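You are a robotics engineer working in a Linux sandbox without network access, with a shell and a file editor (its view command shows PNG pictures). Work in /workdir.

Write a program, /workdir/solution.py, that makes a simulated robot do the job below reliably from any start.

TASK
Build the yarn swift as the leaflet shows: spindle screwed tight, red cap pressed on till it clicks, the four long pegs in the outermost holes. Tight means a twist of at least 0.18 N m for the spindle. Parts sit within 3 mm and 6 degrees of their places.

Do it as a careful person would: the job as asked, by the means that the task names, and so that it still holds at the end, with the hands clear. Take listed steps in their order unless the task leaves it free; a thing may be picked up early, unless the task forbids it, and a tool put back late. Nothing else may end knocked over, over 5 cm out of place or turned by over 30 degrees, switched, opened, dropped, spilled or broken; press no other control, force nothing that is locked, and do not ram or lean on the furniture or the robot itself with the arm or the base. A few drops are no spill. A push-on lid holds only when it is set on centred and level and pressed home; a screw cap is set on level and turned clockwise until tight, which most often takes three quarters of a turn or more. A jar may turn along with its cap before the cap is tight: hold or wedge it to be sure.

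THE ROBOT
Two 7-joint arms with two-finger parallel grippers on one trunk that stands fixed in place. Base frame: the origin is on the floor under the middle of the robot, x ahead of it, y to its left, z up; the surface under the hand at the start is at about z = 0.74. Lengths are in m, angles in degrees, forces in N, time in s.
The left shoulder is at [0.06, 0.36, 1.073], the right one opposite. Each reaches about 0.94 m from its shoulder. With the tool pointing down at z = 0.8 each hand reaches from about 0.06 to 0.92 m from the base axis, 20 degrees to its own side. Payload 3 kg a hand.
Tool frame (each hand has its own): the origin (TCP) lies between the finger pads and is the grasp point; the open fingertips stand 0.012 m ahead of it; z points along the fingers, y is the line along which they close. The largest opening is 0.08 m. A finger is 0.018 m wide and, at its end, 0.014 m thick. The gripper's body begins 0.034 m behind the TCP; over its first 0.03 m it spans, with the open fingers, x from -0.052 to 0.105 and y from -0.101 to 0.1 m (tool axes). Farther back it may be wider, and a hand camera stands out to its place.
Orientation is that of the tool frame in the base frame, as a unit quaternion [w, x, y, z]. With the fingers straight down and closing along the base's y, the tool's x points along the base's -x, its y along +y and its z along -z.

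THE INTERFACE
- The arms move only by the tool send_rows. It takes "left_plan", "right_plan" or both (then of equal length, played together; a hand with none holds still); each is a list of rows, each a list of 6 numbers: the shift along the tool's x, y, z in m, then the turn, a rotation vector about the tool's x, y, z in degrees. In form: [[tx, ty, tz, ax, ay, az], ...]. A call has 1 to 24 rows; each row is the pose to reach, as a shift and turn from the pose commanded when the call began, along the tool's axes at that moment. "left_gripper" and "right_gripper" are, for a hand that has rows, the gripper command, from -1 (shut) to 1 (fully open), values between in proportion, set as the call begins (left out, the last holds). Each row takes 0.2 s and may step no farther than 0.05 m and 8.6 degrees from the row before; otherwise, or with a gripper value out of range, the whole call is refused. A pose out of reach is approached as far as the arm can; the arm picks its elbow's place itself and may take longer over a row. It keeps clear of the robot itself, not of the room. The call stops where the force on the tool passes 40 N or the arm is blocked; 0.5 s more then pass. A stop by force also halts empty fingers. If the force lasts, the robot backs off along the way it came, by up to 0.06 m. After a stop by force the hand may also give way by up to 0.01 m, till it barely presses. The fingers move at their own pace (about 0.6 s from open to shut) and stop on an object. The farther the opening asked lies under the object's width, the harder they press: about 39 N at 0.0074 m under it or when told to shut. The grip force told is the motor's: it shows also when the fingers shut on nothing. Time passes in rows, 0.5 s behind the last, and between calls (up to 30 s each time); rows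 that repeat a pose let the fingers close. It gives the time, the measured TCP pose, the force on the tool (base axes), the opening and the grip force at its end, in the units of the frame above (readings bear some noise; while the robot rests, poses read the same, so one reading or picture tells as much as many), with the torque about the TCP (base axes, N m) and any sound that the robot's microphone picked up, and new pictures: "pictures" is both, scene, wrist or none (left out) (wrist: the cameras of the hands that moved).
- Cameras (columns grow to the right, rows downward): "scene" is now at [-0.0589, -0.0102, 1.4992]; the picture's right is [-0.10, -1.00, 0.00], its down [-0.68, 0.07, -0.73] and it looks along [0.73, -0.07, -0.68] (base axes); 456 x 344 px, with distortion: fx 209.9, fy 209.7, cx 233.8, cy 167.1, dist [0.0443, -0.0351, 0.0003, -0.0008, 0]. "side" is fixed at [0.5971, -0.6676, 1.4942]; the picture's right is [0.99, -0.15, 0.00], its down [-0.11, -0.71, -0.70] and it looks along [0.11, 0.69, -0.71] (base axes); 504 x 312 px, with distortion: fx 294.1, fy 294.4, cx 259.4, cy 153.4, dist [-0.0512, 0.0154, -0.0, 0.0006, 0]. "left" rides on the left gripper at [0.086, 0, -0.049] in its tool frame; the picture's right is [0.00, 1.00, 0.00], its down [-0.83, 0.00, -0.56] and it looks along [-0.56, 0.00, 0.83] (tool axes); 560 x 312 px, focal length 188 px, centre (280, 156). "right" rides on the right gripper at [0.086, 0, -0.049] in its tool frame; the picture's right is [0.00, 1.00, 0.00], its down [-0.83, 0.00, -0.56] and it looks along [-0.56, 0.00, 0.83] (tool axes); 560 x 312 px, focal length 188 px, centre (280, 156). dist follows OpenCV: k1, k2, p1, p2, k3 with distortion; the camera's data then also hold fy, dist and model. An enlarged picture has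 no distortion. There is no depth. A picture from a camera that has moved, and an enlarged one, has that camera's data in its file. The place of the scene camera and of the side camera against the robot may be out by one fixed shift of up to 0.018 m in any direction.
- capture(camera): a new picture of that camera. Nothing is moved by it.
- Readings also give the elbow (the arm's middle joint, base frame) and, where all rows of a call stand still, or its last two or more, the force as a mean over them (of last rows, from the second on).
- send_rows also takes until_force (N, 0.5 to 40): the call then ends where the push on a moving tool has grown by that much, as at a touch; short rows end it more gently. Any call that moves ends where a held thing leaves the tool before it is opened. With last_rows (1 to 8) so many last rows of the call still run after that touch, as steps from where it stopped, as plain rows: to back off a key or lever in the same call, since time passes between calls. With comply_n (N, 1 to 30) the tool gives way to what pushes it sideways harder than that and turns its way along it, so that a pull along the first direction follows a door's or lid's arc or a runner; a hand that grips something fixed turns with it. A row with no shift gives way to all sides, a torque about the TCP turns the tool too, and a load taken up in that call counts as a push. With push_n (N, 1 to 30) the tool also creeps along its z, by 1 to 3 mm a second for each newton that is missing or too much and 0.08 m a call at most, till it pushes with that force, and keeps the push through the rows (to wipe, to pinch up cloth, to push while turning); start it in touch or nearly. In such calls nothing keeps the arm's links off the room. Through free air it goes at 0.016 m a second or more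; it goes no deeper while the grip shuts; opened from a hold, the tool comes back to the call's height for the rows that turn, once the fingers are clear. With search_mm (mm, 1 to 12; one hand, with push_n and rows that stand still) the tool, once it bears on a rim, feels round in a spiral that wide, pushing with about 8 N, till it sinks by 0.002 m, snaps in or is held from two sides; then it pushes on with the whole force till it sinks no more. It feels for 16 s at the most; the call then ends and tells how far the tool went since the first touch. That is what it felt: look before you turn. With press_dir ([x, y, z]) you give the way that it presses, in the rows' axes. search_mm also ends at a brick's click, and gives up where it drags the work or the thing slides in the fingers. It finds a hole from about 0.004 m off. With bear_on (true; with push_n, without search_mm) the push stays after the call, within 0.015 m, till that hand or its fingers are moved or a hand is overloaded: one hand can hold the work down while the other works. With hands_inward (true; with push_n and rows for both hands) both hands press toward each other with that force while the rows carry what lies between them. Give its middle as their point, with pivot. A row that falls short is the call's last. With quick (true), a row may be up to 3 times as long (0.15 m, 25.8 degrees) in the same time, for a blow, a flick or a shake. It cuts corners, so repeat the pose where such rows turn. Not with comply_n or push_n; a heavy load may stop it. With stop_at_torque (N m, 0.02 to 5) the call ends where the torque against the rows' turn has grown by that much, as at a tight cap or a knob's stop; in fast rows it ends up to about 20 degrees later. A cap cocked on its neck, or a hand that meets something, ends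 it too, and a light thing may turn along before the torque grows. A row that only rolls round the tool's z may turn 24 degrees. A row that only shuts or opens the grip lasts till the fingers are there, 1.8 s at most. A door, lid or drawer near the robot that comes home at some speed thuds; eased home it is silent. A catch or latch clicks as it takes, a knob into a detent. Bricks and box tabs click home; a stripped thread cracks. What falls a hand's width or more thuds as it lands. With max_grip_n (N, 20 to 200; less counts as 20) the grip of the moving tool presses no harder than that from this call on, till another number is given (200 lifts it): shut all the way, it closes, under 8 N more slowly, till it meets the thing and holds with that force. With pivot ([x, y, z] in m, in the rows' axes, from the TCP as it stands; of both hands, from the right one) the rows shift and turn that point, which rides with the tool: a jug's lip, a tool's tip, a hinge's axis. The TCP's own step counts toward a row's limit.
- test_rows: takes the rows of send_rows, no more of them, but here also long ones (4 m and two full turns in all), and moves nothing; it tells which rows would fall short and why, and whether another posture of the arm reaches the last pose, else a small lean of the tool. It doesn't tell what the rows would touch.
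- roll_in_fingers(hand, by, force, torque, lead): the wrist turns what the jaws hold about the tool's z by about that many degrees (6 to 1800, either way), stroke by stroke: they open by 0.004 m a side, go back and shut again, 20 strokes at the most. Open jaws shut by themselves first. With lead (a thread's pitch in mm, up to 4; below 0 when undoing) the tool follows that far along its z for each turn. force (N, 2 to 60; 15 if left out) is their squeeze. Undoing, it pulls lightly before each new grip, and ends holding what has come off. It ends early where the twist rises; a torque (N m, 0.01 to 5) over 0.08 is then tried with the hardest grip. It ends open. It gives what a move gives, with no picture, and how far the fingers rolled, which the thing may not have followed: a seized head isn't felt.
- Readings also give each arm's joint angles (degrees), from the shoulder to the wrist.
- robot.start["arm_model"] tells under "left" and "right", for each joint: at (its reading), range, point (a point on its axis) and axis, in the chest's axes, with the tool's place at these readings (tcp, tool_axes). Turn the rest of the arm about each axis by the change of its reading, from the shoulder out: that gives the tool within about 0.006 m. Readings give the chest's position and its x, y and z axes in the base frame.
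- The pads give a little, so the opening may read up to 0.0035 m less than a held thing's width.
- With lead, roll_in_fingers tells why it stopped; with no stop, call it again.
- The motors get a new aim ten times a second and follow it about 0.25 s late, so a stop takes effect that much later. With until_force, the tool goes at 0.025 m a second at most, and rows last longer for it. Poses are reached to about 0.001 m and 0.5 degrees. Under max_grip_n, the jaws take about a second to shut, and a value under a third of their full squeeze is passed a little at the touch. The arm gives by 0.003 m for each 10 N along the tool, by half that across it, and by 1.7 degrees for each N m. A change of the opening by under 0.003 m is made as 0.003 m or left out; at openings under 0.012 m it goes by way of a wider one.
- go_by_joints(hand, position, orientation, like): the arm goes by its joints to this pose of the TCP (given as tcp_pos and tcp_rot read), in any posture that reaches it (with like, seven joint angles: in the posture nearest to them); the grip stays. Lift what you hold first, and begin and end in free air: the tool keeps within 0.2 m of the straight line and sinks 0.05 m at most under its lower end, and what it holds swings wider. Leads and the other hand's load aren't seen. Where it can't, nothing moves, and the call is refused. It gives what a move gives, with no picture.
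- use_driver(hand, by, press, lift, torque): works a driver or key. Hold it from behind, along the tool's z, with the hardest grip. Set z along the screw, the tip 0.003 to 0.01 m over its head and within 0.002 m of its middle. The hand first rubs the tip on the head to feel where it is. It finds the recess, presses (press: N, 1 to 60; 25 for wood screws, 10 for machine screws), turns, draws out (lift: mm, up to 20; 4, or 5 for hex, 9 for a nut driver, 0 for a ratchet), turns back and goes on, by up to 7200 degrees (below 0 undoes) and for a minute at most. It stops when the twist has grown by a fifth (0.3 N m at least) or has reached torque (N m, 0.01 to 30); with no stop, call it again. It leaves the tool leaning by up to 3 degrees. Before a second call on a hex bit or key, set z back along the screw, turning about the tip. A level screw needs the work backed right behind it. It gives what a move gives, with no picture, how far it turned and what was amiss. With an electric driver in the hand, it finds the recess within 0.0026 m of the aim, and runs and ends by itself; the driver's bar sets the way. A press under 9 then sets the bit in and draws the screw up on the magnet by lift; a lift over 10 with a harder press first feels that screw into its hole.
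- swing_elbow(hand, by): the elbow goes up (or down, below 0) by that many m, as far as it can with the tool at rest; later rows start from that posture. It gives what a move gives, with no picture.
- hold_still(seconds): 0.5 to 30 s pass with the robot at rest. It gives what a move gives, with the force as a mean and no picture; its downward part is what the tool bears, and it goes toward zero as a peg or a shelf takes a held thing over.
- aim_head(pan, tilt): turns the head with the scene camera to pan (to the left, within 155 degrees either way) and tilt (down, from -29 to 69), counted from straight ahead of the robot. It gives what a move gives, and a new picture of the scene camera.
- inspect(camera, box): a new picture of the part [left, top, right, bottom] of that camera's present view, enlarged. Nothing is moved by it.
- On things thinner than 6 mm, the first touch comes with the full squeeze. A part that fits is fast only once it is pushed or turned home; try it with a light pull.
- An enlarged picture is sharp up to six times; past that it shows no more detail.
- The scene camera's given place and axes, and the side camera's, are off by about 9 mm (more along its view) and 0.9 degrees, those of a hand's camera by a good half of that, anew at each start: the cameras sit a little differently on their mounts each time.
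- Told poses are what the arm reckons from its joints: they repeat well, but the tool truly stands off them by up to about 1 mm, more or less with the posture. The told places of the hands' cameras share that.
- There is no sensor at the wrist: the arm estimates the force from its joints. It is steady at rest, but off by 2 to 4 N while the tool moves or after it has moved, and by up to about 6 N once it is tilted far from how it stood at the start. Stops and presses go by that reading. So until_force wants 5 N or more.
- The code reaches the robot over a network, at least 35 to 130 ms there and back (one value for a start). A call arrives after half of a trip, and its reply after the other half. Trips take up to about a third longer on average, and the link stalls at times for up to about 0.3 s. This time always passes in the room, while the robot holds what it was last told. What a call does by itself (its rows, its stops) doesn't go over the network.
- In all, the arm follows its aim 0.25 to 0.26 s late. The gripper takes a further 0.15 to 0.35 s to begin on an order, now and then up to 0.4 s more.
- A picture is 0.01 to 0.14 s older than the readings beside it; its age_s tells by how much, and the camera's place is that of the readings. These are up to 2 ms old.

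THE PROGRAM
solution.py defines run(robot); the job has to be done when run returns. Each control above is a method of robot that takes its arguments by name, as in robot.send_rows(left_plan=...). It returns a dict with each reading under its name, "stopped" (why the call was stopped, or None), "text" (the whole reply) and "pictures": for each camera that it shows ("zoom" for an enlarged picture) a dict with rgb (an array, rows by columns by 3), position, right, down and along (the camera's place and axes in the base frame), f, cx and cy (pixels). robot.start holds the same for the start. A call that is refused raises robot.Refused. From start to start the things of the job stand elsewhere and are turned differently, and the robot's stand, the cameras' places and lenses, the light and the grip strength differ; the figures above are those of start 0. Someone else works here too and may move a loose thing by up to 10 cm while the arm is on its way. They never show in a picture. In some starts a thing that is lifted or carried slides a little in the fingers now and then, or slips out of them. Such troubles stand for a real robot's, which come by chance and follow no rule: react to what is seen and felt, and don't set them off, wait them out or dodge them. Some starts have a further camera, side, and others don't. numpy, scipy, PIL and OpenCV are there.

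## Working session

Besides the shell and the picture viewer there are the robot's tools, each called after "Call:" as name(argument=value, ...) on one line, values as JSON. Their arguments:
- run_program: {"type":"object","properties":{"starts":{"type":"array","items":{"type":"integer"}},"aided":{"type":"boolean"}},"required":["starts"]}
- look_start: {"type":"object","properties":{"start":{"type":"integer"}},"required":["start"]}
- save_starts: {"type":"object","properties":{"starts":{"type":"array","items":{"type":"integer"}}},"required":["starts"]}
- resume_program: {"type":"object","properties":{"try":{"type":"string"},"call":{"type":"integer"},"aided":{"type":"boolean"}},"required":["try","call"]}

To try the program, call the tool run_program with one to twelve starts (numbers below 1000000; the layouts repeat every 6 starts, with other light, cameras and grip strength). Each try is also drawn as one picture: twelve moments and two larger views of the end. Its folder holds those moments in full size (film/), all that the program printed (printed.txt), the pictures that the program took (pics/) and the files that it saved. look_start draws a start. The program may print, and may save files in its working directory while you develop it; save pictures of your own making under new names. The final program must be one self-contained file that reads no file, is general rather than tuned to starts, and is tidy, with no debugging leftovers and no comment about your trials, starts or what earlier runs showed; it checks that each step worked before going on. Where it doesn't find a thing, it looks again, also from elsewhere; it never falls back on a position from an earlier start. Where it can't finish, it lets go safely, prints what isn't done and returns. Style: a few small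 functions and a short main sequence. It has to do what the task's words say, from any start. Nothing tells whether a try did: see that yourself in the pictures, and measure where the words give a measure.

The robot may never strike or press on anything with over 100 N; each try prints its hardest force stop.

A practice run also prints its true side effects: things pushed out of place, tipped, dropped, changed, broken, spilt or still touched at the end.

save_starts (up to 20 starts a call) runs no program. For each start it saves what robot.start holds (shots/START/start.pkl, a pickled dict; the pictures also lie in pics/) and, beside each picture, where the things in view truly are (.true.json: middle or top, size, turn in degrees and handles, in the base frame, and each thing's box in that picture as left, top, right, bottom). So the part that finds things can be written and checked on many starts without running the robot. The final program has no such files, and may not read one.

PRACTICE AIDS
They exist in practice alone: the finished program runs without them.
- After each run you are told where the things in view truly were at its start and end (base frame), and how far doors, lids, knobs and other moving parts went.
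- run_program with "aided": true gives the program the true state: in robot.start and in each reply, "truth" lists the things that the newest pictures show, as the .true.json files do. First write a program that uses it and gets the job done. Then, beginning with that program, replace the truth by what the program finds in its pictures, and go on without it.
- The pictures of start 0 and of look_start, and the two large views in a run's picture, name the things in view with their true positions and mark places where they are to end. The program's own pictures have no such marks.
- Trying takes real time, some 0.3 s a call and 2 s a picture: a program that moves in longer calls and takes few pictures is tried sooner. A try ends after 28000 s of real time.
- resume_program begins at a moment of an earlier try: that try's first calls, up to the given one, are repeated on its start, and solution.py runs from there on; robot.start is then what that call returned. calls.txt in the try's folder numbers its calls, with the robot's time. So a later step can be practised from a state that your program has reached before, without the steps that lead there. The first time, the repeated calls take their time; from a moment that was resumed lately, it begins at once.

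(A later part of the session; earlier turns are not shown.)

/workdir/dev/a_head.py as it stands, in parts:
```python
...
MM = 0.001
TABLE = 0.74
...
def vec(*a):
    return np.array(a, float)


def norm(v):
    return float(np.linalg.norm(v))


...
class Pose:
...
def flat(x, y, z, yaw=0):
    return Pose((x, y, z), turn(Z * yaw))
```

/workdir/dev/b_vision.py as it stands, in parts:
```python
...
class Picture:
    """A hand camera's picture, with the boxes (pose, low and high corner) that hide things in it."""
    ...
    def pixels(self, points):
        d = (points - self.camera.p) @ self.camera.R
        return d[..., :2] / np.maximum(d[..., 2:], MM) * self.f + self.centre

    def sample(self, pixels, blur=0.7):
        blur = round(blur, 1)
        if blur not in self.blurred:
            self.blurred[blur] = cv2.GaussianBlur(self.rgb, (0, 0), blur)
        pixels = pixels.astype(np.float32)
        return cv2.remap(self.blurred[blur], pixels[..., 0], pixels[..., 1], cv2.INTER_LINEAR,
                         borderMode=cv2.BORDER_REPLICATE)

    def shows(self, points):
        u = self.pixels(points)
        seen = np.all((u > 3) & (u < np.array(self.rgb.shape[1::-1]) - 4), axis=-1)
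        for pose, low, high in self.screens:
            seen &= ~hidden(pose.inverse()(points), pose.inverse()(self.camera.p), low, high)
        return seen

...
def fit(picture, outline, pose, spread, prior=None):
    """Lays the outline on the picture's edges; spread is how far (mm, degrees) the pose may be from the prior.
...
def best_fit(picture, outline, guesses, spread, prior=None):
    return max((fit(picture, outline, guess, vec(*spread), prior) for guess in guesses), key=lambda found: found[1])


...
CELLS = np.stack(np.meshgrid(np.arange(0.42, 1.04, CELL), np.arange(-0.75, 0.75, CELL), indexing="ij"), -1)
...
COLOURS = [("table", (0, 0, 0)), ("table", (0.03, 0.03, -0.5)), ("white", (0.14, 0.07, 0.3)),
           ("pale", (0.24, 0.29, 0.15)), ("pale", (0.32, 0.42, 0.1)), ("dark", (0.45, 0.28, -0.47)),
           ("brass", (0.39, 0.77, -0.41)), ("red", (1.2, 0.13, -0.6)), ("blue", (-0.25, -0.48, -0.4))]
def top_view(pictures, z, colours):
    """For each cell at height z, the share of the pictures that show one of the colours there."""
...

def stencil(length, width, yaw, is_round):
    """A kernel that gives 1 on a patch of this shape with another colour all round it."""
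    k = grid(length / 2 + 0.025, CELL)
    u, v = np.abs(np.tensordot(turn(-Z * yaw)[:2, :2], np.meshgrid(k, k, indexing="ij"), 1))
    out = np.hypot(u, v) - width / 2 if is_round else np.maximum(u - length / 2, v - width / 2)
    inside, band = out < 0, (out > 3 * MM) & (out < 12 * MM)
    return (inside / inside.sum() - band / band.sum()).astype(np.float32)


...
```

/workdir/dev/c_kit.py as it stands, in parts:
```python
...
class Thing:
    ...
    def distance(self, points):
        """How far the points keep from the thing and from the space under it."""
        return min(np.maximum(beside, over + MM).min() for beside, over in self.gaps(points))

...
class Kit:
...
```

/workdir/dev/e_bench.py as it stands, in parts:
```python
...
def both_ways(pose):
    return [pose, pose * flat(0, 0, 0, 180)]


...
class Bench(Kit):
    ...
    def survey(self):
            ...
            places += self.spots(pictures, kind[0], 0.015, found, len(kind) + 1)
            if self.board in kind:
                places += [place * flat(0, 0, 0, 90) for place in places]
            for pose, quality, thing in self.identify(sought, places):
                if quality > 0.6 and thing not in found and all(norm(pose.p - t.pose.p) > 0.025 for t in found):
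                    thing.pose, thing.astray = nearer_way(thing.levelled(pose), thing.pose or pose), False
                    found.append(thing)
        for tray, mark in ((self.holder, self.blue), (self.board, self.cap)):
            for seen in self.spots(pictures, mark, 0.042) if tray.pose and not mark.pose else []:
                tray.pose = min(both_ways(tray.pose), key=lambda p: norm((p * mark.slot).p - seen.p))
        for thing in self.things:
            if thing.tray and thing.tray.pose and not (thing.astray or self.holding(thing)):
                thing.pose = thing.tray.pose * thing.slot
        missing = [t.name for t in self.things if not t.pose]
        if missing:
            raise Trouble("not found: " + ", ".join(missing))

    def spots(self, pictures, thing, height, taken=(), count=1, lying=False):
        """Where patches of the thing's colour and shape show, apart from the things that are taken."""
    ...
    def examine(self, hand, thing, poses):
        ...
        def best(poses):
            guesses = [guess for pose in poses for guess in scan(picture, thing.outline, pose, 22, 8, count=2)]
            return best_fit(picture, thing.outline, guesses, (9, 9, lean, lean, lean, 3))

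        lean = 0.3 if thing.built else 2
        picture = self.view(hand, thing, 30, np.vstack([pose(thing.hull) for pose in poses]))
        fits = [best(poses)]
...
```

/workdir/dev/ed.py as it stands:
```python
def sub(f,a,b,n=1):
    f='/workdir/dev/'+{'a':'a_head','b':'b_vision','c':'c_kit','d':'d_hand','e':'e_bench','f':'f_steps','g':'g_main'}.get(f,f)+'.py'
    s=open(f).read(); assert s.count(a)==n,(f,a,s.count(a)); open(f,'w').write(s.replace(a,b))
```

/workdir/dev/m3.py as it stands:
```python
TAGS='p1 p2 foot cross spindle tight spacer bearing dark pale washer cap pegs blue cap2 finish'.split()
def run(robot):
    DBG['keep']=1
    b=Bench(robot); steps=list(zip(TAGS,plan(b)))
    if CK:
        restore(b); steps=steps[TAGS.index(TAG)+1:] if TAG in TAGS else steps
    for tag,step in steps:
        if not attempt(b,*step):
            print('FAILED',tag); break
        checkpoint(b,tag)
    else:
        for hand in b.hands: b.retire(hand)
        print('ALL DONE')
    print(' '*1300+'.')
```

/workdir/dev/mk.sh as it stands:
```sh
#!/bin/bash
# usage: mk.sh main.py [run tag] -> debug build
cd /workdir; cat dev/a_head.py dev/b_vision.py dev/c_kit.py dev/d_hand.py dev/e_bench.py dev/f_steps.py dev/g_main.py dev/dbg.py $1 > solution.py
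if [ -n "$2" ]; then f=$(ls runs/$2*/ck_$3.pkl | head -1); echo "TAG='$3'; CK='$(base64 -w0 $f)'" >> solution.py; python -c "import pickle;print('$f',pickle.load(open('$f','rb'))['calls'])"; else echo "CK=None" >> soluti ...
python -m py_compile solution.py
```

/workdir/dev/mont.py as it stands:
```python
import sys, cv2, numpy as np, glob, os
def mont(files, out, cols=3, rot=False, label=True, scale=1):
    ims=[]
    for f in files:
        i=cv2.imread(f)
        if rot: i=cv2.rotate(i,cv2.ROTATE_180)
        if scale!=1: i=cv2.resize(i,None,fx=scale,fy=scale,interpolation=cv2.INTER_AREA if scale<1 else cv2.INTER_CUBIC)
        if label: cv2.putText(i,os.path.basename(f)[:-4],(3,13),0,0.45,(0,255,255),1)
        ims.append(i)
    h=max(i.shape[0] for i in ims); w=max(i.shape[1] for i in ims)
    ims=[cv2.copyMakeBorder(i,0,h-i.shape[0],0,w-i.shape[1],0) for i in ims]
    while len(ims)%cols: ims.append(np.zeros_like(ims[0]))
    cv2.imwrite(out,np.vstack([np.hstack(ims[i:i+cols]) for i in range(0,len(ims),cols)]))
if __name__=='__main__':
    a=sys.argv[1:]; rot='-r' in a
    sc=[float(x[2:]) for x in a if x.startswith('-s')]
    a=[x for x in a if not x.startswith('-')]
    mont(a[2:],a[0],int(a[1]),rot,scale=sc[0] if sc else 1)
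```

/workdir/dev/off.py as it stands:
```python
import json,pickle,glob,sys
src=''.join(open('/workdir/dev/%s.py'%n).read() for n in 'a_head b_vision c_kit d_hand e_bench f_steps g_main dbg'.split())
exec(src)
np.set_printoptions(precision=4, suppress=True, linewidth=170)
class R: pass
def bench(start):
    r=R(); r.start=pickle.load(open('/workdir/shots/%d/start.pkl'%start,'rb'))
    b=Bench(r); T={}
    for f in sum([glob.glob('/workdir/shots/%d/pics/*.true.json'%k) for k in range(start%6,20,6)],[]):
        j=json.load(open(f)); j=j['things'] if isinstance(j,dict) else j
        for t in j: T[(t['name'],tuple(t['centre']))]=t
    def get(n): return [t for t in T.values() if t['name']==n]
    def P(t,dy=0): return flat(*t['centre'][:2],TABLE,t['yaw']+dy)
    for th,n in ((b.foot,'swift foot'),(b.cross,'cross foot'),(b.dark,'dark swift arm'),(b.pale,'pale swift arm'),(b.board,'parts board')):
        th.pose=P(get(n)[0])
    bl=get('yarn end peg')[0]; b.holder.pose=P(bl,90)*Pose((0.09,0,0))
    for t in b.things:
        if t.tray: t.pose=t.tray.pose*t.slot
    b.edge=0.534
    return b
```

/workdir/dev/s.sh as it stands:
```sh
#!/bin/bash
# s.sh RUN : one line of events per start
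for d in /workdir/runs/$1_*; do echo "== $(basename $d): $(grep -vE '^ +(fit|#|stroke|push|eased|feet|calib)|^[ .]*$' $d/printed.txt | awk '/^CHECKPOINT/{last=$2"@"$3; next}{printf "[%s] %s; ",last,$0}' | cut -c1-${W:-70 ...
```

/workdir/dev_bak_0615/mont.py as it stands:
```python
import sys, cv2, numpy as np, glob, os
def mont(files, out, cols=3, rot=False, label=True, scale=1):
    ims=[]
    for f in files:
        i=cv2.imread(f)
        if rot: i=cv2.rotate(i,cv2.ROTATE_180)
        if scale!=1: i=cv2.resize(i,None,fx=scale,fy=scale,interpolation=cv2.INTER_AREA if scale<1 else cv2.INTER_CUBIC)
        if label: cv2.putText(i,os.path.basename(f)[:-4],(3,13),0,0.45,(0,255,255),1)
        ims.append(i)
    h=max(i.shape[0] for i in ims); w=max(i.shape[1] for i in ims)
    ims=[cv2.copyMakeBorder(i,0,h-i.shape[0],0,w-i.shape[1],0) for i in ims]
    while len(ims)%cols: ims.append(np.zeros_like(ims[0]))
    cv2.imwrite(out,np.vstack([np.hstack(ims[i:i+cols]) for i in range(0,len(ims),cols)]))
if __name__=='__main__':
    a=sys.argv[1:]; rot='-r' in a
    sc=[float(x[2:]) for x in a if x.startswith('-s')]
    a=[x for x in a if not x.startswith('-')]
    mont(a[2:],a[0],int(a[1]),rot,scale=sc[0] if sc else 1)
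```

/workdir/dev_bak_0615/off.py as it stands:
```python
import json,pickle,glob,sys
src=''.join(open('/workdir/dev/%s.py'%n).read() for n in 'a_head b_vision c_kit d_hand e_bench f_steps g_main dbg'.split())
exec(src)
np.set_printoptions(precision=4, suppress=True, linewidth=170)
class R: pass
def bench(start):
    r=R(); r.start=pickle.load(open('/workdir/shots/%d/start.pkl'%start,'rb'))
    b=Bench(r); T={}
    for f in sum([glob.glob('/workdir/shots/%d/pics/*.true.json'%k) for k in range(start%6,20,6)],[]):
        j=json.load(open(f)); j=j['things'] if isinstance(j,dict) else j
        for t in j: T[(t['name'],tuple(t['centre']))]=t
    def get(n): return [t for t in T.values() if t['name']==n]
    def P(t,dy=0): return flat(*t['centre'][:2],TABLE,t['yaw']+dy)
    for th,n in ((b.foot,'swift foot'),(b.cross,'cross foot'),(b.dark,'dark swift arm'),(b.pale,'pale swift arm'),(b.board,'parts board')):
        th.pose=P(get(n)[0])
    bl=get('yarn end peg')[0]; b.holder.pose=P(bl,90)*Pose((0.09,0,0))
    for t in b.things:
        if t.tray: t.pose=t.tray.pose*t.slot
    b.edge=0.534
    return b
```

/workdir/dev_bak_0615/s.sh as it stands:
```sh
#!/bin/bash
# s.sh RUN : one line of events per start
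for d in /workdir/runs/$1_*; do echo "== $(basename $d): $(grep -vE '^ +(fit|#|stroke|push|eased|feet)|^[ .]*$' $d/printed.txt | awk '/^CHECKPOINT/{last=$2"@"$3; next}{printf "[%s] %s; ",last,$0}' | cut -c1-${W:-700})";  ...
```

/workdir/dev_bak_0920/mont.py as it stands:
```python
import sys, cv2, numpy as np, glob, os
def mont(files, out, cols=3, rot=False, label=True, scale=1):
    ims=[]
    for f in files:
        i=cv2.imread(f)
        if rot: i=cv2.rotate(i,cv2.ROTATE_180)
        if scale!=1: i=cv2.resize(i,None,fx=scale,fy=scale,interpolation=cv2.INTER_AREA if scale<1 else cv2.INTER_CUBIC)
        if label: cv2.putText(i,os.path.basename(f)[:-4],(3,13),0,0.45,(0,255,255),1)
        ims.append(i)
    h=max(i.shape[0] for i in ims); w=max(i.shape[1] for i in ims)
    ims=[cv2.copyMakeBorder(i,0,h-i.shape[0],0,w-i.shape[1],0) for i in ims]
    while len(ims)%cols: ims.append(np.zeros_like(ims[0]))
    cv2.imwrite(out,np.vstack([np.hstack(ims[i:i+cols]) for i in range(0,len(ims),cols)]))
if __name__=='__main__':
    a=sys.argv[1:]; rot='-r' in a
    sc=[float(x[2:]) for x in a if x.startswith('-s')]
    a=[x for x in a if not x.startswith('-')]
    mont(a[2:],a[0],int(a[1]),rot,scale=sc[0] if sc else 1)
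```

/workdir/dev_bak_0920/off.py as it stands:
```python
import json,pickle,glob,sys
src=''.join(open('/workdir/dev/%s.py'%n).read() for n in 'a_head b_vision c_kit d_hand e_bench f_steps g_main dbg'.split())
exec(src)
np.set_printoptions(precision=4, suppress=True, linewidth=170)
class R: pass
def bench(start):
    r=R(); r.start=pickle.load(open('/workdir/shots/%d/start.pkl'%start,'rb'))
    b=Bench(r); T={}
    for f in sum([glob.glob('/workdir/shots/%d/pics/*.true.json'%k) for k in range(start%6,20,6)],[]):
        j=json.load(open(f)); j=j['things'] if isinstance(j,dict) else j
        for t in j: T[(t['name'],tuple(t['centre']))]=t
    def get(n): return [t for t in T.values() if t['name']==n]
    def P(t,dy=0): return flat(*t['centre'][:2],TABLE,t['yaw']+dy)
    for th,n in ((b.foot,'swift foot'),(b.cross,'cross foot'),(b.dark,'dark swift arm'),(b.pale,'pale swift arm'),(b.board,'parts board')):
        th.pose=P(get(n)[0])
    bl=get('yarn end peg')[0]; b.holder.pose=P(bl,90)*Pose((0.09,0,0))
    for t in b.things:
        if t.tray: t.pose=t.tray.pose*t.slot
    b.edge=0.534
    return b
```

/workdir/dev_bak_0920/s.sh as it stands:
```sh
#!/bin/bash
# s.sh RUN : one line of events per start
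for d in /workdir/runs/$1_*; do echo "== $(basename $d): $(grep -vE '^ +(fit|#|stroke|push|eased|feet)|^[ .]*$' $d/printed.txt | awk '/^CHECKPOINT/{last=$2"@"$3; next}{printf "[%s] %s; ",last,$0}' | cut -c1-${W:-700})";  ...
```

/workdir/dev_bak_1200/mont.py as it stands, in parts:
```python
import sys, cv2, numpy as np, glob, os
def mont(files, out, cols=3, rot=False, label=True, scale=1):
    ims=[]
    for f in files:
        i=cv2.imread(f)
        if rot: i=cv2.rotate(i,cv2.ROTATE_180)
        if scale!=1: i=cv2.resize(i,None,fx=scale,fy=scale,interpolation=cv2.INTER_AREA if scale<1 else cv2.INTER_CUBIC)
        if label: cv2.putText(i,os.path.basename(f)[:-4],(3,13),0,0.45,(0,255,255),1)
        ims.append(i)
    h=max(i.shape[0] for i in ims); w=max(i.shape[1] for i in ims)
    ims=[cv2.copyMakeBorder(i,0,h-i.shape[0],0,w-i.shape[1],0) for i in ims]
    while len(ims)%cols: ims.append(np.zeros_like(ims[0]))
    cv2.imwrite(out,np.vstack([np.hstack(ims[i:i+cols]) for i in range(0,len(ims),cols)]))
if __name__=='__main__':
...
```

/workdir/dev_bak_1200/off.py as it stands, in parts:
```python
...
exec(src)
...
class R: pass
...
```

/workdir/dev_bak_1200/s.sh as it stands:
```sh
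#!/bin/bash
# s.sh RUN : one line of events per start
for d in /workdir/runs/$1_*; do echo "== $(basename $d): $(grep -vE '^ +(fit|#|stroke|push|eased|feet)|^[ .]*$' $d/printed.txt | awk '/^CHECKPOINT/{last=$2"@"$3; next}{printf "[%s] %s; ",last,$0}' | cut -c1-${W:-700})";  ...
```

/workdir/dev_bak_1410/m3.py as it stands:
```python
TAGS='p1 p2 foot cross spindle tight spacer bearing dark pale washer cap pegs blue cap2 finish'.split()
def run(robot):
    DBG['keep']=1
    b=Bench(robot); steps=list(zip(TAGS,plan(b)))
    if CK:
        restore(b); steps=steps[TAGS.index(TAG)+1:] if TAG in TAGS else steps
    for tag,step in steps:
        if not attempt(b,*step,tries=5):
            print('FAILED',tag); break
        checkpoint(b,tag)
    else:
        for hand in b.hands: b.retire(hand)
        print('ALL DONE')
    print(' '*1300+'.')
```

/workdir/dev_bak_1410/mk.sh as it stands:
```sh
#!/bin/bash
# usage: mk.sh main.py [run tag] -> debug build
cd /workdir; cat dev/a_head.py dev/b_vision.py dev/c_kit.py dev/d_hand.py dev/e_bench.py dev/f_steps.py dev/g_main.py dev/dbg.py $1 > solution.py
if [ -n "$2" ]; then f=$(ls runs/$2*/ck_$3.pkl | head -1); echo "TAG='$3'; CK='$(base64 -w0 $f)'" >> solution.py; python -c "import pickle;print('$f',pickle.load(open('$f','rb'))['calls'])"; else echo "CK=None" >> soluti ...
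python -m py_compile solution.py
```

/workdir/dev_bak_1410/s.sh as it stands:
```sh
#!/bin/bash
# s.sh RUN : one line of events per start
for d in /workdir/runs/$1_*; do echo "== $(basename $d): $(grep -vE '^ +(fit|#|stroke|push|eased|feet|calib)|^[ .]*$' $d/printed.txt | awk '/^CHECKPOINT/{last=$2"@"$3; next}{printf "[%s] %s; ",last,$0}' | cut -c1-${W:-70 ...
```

```bash
cd /workdir; W=1300 dev/s.sh 062; grep -n "" runs/062_start27/printed.txt | sed -n '/CHECKPOINT cap /,$p' | cut -c1-200 | grep -vE "fit [0-9]+ (parts board|dark arm|pale arm|held|hole)|push" | head -40
```

```text
== 062_start20: [washer@424]    cap 0 -1.3 [-4.9 -3.8 10.8]; [finish@799] ALL DONE; 
== 062_start26: [washer@431]    cap 0 -1.0 [-4.6 -1.9 10.2]; [finish@810] ALL DONE; 
== 062_start27: [washer@437]    cap 0 6.9 [ 0.8 -1.4 11.4]; [washer@437]    cap 1 -1.8 [-6.7 -5.  11.8]; [cap@461] skein pegs: the skein peg 4 is not seen where it should be; [trouble691@691] skein pegs: the skein peg 4 lies where no hand can grip it; [trouble760@760] skein pegs: the skein peg 4 lies where no hand can grip it; [trouble819@819] skein pegs: the skein peg 4 lies where no hand can grip it; [trouble885@885] skein pegs: the skein peg 4 lies where no hand can grip it; [trouble951@951] skein pegs: the skein peg 4 lies where no hand can grip it; [trouble1009@1009] skein pegs: the skein peg 4 lies where no hand can grip it; [trouble1064@1064] skein pegs: the skein peg 4 lies where no hand can grip it; [trouble1128@1128] FAILED pegs; 
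== 062_start28: [washer@442]    cap 0 0.2 [-3.7 -3.5 11.5]; [cap@464] skein pegs: the skein peg 4 slipped out of the fingers; [finish@848] ALL DONE; 
== 062_start29: [washer@457]    cap 0 -1.1 [-3.4 -0.7  8.2]; [finish@846] ALL DONE; 
== 062_start30: [washer@438]    cap 0 7.2 [ 0.6 -1.  11.6]; [washer@438]    cap 1 -1.0 [-4.7 -3.2 11.1]; [finish@833] ALL DONE; 
94:CHECKPOINT cap 461
98:  fit 63 skein peg 1 q=0.77 (0.7308 0.2980 0.7465 yaw 169.80 lean 0.27) true [0.73, 0.297] bot 0.746 yaw -100.0 tilt 0
103:  fit 67 skein peg 1 q=0.92 (0.6709 0.2003 0.7939 yaw -100.00 lean 0.79) true [0.671, 0.199] bot 0.792 yaw -12.0 tilt 0
107:  fit 71 skein peg 2 q=0.82 (0.6869 0.3062 0.7467 yaw 169.80 lean 0.23) true [0.686, 0.305] bot 0.746 yaw -100.0 tilt 0
112:  fit 75 skein peg 2 q=0.80 (0.6656 0.2006 0.7937 yaw -100.00 lean 0.08) true [0.666, 0.199] bot 0.793 yaw -13.0 tilt 0
115:  fit 78 skein peg 1 q=0.86 (0.6640 -0.2209 0.7935 yaw 80.75 lean 0.89) true [0.665, -0.221] bot 0.792 yaw 169.0 tilt 0
116:  fit 79 skein peg 3 q=0.81 (0.6426 0.3145 0.7465 yaw 169.80 lean 0.25) true [0.642, 0.313] bot 0.746 yaw -100.0 tilt 0
121:  fit 83 skein peg 3 q=0.95 (0.6657 0.2008 0.7945 yaw -100.00 lean 0.53) true [0.666, 0.199] bot 0.793 yaw -12.0 tilt 1
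124:  fit 86 skein peg 2 q=0.81 (0.6665 -0.2215 0.7919 yaw 80.69 lean 0.79) true [0.668, -0.221] bot 0.793 yaw 167.0 tilt 0
125:  fit 87 skein peg 4 q=0.21 (0.5971 0.3224 0.7463 yaw 169.79 lean 1.45) true [0.775, 0.289] bot 0.746 yaw -100.0 tilt 0
126:skein pegs: the skein peg 4 is not seen where it should be
127:CHECKPOINT trouble691 691
129:  fit 89 peg holder q=0.76 (0.6872 0.3071 0.7430 yaw 169.58 lean 0.59) true [0.686, 0.305] bot 0.740 yaw -100.0 tilt 0 ['0.76']
130:  fit 90 peg holder q=0.84 (0.6873 0.3070 0.7425 yaw 169.57 lean 0.74) true [0.686, 0.305] bot 0.740 yaw -100.0 tilt 0 ['0.84']
132:  fit 92 skein peg 4 q=0.22 (0.5847 0.3276 0.7595 yaw 169.97 lean 1.52) true [0.775, 0.289] bot 0.746 yaw -100.0 tilt 0 find
133:  fit 93 skein peg 4 q=0.79 (0.6752 0.2894 0.7472 yaw -10.22 lean 92.39) true [0.775, 0.289] bot 0.746 yaw -100.0 tilt 0 find
142:skein pegs: the skein peg 4 lies where no hand can grip it
143:CHECKPOINT trouble760 760
145:  fit 103 peg holder q=0.84 (0.6869 0.3068 0.7426 yaw 169.69 lean 1.39) true [0.686, 0.305] bot 0.740 yaw -100.0 tilt 0 ['0.84']
146:  fit 104 peg holder q=0.84 (0.6868 0.3068 0.7427 yaw 169.68 lean 1.46) true [0.686, 0.305] bot 0.740 yaw -100.0 tilt 0 ['0.84']
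147:  fit 105 peg holder q=0.36 (0.8575 0.7482 0.7400 yaw -0.19 lean 0.09) true [0.686, 0.305] bot 0.740 yaw -100.0 tilt 0 ['0.36']
149:  fit 107 skein peg 4 q=0.85 (0.6738 0.2902 0.7476 yaw -10.42 lean 90.62) true [0.775, 0.289] bot 0.746 yaw -100.0 tilt 0 find
158:skein pegs: the skein peg 4 lies where no hand can grip it
159:CHECKPOINT trouble819 819
162:  fit 118 peg holder q=0.69 (0.6874 0.3075 0.7427 yaw 169.85 lean 0.94) true [0.686, 0.305] bot 0.740 yaw -100.0 tilt 0 ['0.69']
163:  fit 119 peg holder q=0.69 (0.6874 0.3075 0.7423 yaw 169.83 lean 0.90) true [0.686, 0.305] bot 0.740 yaw -100.0 tilt 0 ['0.69']
164:  fit 120 peg holder q=0.35 (0.8846 0.7514 0.7400 yaw -0.14 lean 0.14) true [0.686, 0.305] bot 0.740 yaw -100.0 tilt 0 ['0.35']
166:  fit 122 skein peg 4 q=0.80 (0.6734 0.2909 0.7473 yaw -10.28 lean 90.52) true [0.775, 0.289] bot 0.746 yaw -100.0 tilt 0 find
175:skein pegs: the skein peg 4 lies where no hand can grip it
176:CHECKPOINT trouble885 885
178:  fit 132 peg holder q=0.84 (0.6875 0.3075 0.7422 yaw 169.62 lean 0.65) true [0.686, 0.305] bot 0.740 yaw -100.0 tilt 0 ['0.84']
179:  fit 133 peg holder q=0.82 (0.6876 0.3075 0.7421 yaw 169.59 lean 0.76) true [0.686, 0.305] bot 0.740 yaw -100.0 tilt 0 ['0.82']
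180:  fit 134 peg holder q=0.43 (0.7925 0.0237 0.7456 yaw 28.85 lean 1.06) true [0.686, 0.305] bot 0.740 yaw -100.0 tilt 0 ['0.43']
181:  fit 135 peg holder q=0.36 (0.9078 0.7490 0.7404 yaw -0.23 lean 0.11) true [0.686, 0.305] bot 0.740 yaw -100.0 tilt 0 ['0.36']
182:  fit 136 peg holder q=0.24 (0.7817 0.0690 0.7392 yaw 28.87 lean 0.16) true [0.686, 0.305] bot 0.740 yaw -100.0 tilt 0 ['0.24']
184:  fit 138 skein peg 4 q=0.77 (0.6734 0.2909 0.7473 yaw -10.46 lean 90.58) true [0.775, 0.289] bot 0.746 yaw -100.0 tilt 0 find
193:skein pegs: the skein peg 4 lies where no hand can grip it
194:CHECKPOINT trouble951 951
196:  fit 148 peg holder q=0.84 (0.6871 0.3072 0.7427 yaw 169.71 lean 1.51) true [0.686, 0.305] bot 0.740 yaw -100.0 tilt 0 ['0.84']
197:  fit 149 peg holder q=0.88 (0.6870 0.3072 0.7429 yaw 169.72 lean 1.49) true [0.686, 0.305] bot 0.740 yaw -100.0 tilt 0 ['0.88']
```

```bash
cd /workdir; ls runs/062_start27/pics | head -12; head -14 runs/062_start27/printed.txt | cut -c1-170; python dev/mont.py pics/a.png 2 $(ls runs/062_start27/pics/*left.png | head -2) runs/062_start27/fit087.jpg runs/062_start27/fit093.jpg
```

```text
000_left.json
000_left.png
000_right.json
000_right.png
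000_scene.json
000_scene.png
000_side.json
000_side.png
010_zoom.json
010_zoom.png
011_zoom.json
011_zoom.png
   calibrate 0.96
   calibrate 0.97
   calibrate 0.96
   calibrate 0.96
  fit 1 parts board q=0.96 (0.8177 -0.2913 0.7393 yaw 80.55 lean 0.36) true [0.818, -0.291] bot 0.740 yaw -100.0 tilt 0 ['0.96']
  fit 2 dark arm q=0.97 (0.6805 -0.1118 0.7383 yaw 91.18 lean 0.37) true [0.681, -0.11] bot 0.740 yaw -89.0 tilt 0 ['0.97']
  fit 3 pale arm q=0.99 (0.6197 -0.0079 0.7383 yaw 89.83 lean 0.44) true [0.621, -0.006] bot 0.740 yaw -90.0 tilt 0 ['0.99']
  fit 4 cross foot q=0.71 (0.8033 0.1946 0.7413 yaw 9.08 lean 0.74) true [0.802, 0.193] bot 0.740 yaw 9.0 tilt 0 ['0.45', '0.41', '0.71']
  fit 5 swift foot q=0.98 (0.8139 0.0025 0.7369 yaw 125.58 lean 0.18) true [0.815, 0.003] bot 0.740 yaw -55.0 tilt 0 ['0.41', '0.98', '0.78']
  fit 6 peg holder q=0.68 (0.6873 0.3070 0.7423 yaw 169.80 lean 0.78) true [0.686, 0.305] bot 0.740 yaw -100.0 tilt 0 ['0.68', '0.32', '0.39']
  fit 7 peg holder q=0.36 (0.9643 0.7506 0.7400 yaw -0.19 lean 0.05) true [0.686, 0.305] bot 0.740 yaw -100.0 tilt 0 ['0.36', '0.25', '0.29']
  fit 8 pale arm q=0.98 (0.6204 -0.0069 0.7401 yaw 89.97 lean 0.15) true [0.621, -0.006] bot 0.740 yaw -90.0 tilt 0
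  fit 9 held pale arm q=0.97 (0.5737 -0.4404 0.7448 yaw 90.04 lean 0.60) true [0.574, -0.44] bot 0.745 yaw -90.0 tilt 0
  fit 10 pale arm q=0.98 (0.5738 -0.4399 0.7403 yaw 90.10 lean 0.10) true [0.574, -0.44] bot 0.740 yaw -90.0 tilt 0
```

View /workdir/pics/a.png

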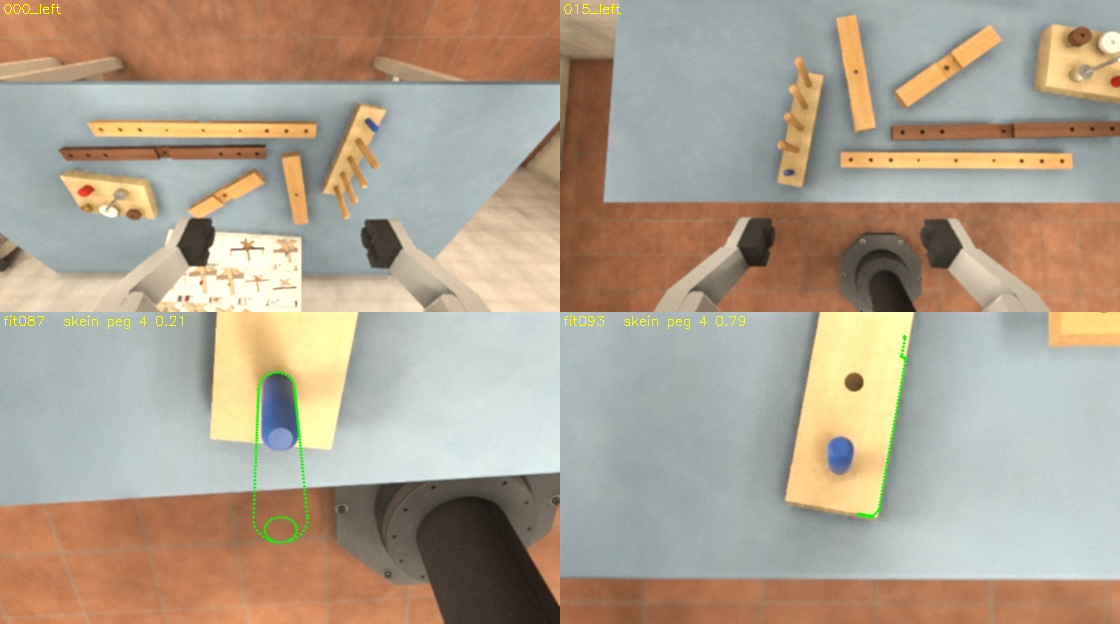

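```bash
cd /workdir; cat > /tmp/t.py <<'EOF'
exec(open('/workdir/dev/off.py').read())
import os,re
from PIL import Image
def load(f):
    j=json.load(open(f[:-4]+'.json')); rgb=np.array(Image.open(f).convert('RGB'))
    cam=Pose(j['position'],np.array([j['right'],j['down'],j['along']]).T)
    return Picture(dict(rgb=rgb,f=j['f'],cx=j['cx'],cy=j['cy']),cam,Pose((0,0,0)))
K=Kit()
for d in sorted(glob.glob('runs/06[12]*')+glob.glob('runs/059*')+glob.glob('runs/05[0-5]*')):
    L=[f for f in sorted(glob.glob(d+'/pics/0[012]?_left.png')+glob.glob(d+'/pics/0[012]?_right.png')) if '000_' not in f][:2]
    if len(L)<2: continue
    P=[load(f) for f in L]
    if P[0].camera.p[2]<1.05: continue
    out=[]
    for tray,mark in ((K.holder,K.blue),(K.board,K.cap)):
        ms=[re.search(r'q=([\d.]+) \(([-\d.]+) ([-\d.]+) [-\d.]+ yaw ([-\d.]+)',l) for l in open(d+'/printed.txt').readlines()[:22] if tray.name in l and 'fit' in l]
        if not ms: continue
        m=max(ms,key=lambda m:m[1])
        pose=flat(float(m[2]),float(m[3]),TABLE,float(m[4]))
        view=top_view(P,TABLE+0.042,mark.colours)
        out.append(np.round([view[np.linalg.norm(CELLS-(w*mark.slot).p[:2],axis=2)<0.025].sum() for w in both_ways(pose)],1).tolist())
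    print(d[5:],out)
EOF
python /tmp/t.py
```

```text
050_start6 [[0.0, 32.0], [0.0, 75.0]]
050_start7 [[28.5, 0.0], [1.0, 50.0]]
053_start2 [[26.0, 0.0], [0.0, 58.0]]
053_start3 [[0.0, 11.0], [64.0, 0.0]]
053_start4 [[10.0, 0.0], [0.0, 51.0]]
053_start5 [[0.0, 21.0], [0.0, 58.0]]
055_start2 [[28.5, 0.0], [0.0, 59.0]]
059_start0 [[29.5, 0.0], [0.0, 71.0]]
059_start3 [[0.0, 10.0], [0.0, 63.0]]
059_start4 [[11.0, 0.0], [0.0, 52.0]]
061_start20 [[34.0, 0.0], [0.0, 62.0]]
061_start21 [[0.0, 8.0], [0.0, 59.0]]
061_start22 [[13.0, 0.0], [0.0, 53.0]]
061_start23 [[0.0, 19.0], [0.0, 70.0]]
061_start24 [[30.5, 0.0], [0.0, 62.0]]
061_start25 [[27.0, 0.0], [0.0, 60.0]]
062_start20 [[32.0, 0.0], [0.5, 61.0]]
062_start26 [[21.5, 0.0], [0.0, 46.0]]
062_start27 [[0.0, 0.0], [0.0, 54.0]]
062_start28 [[12.0, 0.0], [0.0, 41.0]]
062_start29 [[0.0, 21.0], [0.0, 56.0]]
062_start30 [[30.5, 0.0], [0.0, 57.0]]
```

```bash
cd /workdir; python - <<'EOF'
s=open('/tmp/t.py').read()
a=s.index("        view=top_view"); b=s.index("    print(d[5:]")
s=s[:a]+'''        def amount(w):
            pts=(w*mark.slot)(mark.hull)
            c=np.vstack([p.sample(p.pixels(pts)[None],0.5)[0][p.shows(pts)] for p in P])
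            t=-np.diff(np.log(c+5),axis=1)
            u=vec(*dict(COLOURS)[mark.colours[0]][:2])
            return (t@u).max()/(u@u)
        out.append(np.round([amount(w) for w in both_ways(pose)],2).tolist())
'''+s[b:]
open('/tmp/t2.py','w').write(s)
EOF
python /tmp/t2.py
```

```text
050_start6 [[-0.62, 1.13], [0.45, 1.09]]
050_start7 [[1.16, 0.17], [0.37, 1.04]]
053_start2 [[1.17, -0.5], [0.56, 1.05]]
053_start3 [[0.25, 1.16], [1.04, 0.53]]
053_start4 [[0.98, -0.56], [0.46, 1.11]]
053_start5 [[0.28, 1.18], [0.42, 0.94]]
055_start2 [[1.21, -0.51], [0.52, 1.02]]
059_start0 [[1.08, 0.13], [0.6, 1.09]]
059_start3 [[0.25, 1.16], [0.54, 1.04]]
059_start4 [[1.1, -0.53], [0.47, 1.11]]
061_start20 [[1.15, -0.11], [0.57, 1.03]]
061_start21 [[0.37, 1.05], [0.38, 0.99]]
061_start22 [[1.21, -0.22], [0.41, 1.03]]
061_start23 [[-0.45, 1.02], [0.45, 1.05]]
061_start24 [[1.13, 0.17], [0.4, 0.98]]
061_start25 [[1.15, -0.09], [0.39, 1.0]]
062_start20 [[1.23, -0.06], [0.62, 1.04]]
062_start26 [[1.23, 0.14], [0.35, 0.94]]
062_start27 [[0.28, 0.72], [0.44, 0.95]]
062_start28 [[1.21, -0.22], [0.42, 0.94]]
062_start29 [[0.29, 1.28], [0.3, 0.99]]
062_start30 [[1.07, -0.23], [0.41, 1.03]]
```

```bash
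cd /workdir; cat > /tmp/e8.py <<'EOF'
exec(open('/workdir/dev/ed.py').read())
sub('b','''def stencil(''','''def likeness(pictures, points, colour):
    """How strongly the colour shows at the best of these points."""
    rgb = np.vstack([p.sample(p.pixels(points)[None], 0.5)[0][p.shows(points)] for p in pictures])
    return (-np.diff(np.log(rgb + 5)) @ dict(COLOURS)[colour][:2]).max(initial=0)


def stencil(''')
sub('e','''            for seen in self.spots(pictures, mark, 0.042) if tray.pose and not mark.pose else []:
                tray.pose = min(both_ways(tray.pose), key=lambda p: norm((p * mark.slot).p - seen.p))
''','''            if tray.pose and not mark.pose:
                tray.pose = max(both_ways(tray.pose),
                                key=lambda way: likeness(pictures, (way * mark.slot)(mark.hull), mark.colours[0]))
''')
sub('e','''            return best_fit(picture, thing.outline, guesses, (9, 9, lean, lean, lean, 3))

        lean = 0.3 if thing.built else 2
''','''            fits = [fit(picture, thing.outline, guess, vec(9, 9, lean, lean, lean, 3)) for guess in guesses]
            return max(((pose, quality * possible(pose)) for pose, quality in fits), key=lambda found: found[1])

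        def possible(pose):
            return pose.lean < 45 or all(t.distance(pose(thing.hull)) > -5 * MM for t in solids)

        solids = [t for t in self.things if t is not thing and not t.is_round and t.pose.p[2] < TABLE + 5 * MM]
        lean = 0.3 if thing.built else 2
''')
EOF
python /tmp/e8.py
cat > dev/fin.sh <<'EOF'
#!/bin/bash
# final build without debugging
cd /workdir; cat dev/a_head.py dev/b_vision.py dev/c_kit.py dev/d_hand.py dev/e_bench.py dev/f_steps.py dev/g_main.py | grep -v '# DEBUG' > solution.py
python -m py_compile solution.py; wc solution.py; grep -n "DBG\|log_fit" solution.py
EOF
chmod +x dev/fin.sh; dev/fin.sh; awk 'length>120' solution.py | wc -l; python -m pyflakes solution.py 2>&1 | head
```

```text
 1596  9588 74893 solution.py
6
python3.13: No module named pyflakes
```

```bash
cd /workdir; sed -i "s/print(' '\*1300+'.')/print(' '*2100+'.')/" dev/m3.py; sed -i 's/|calib)/|calib|cap [0-9])/' dev/s.sh; dev/mk.sh dev/m3.py
```

```text
(no output)
```

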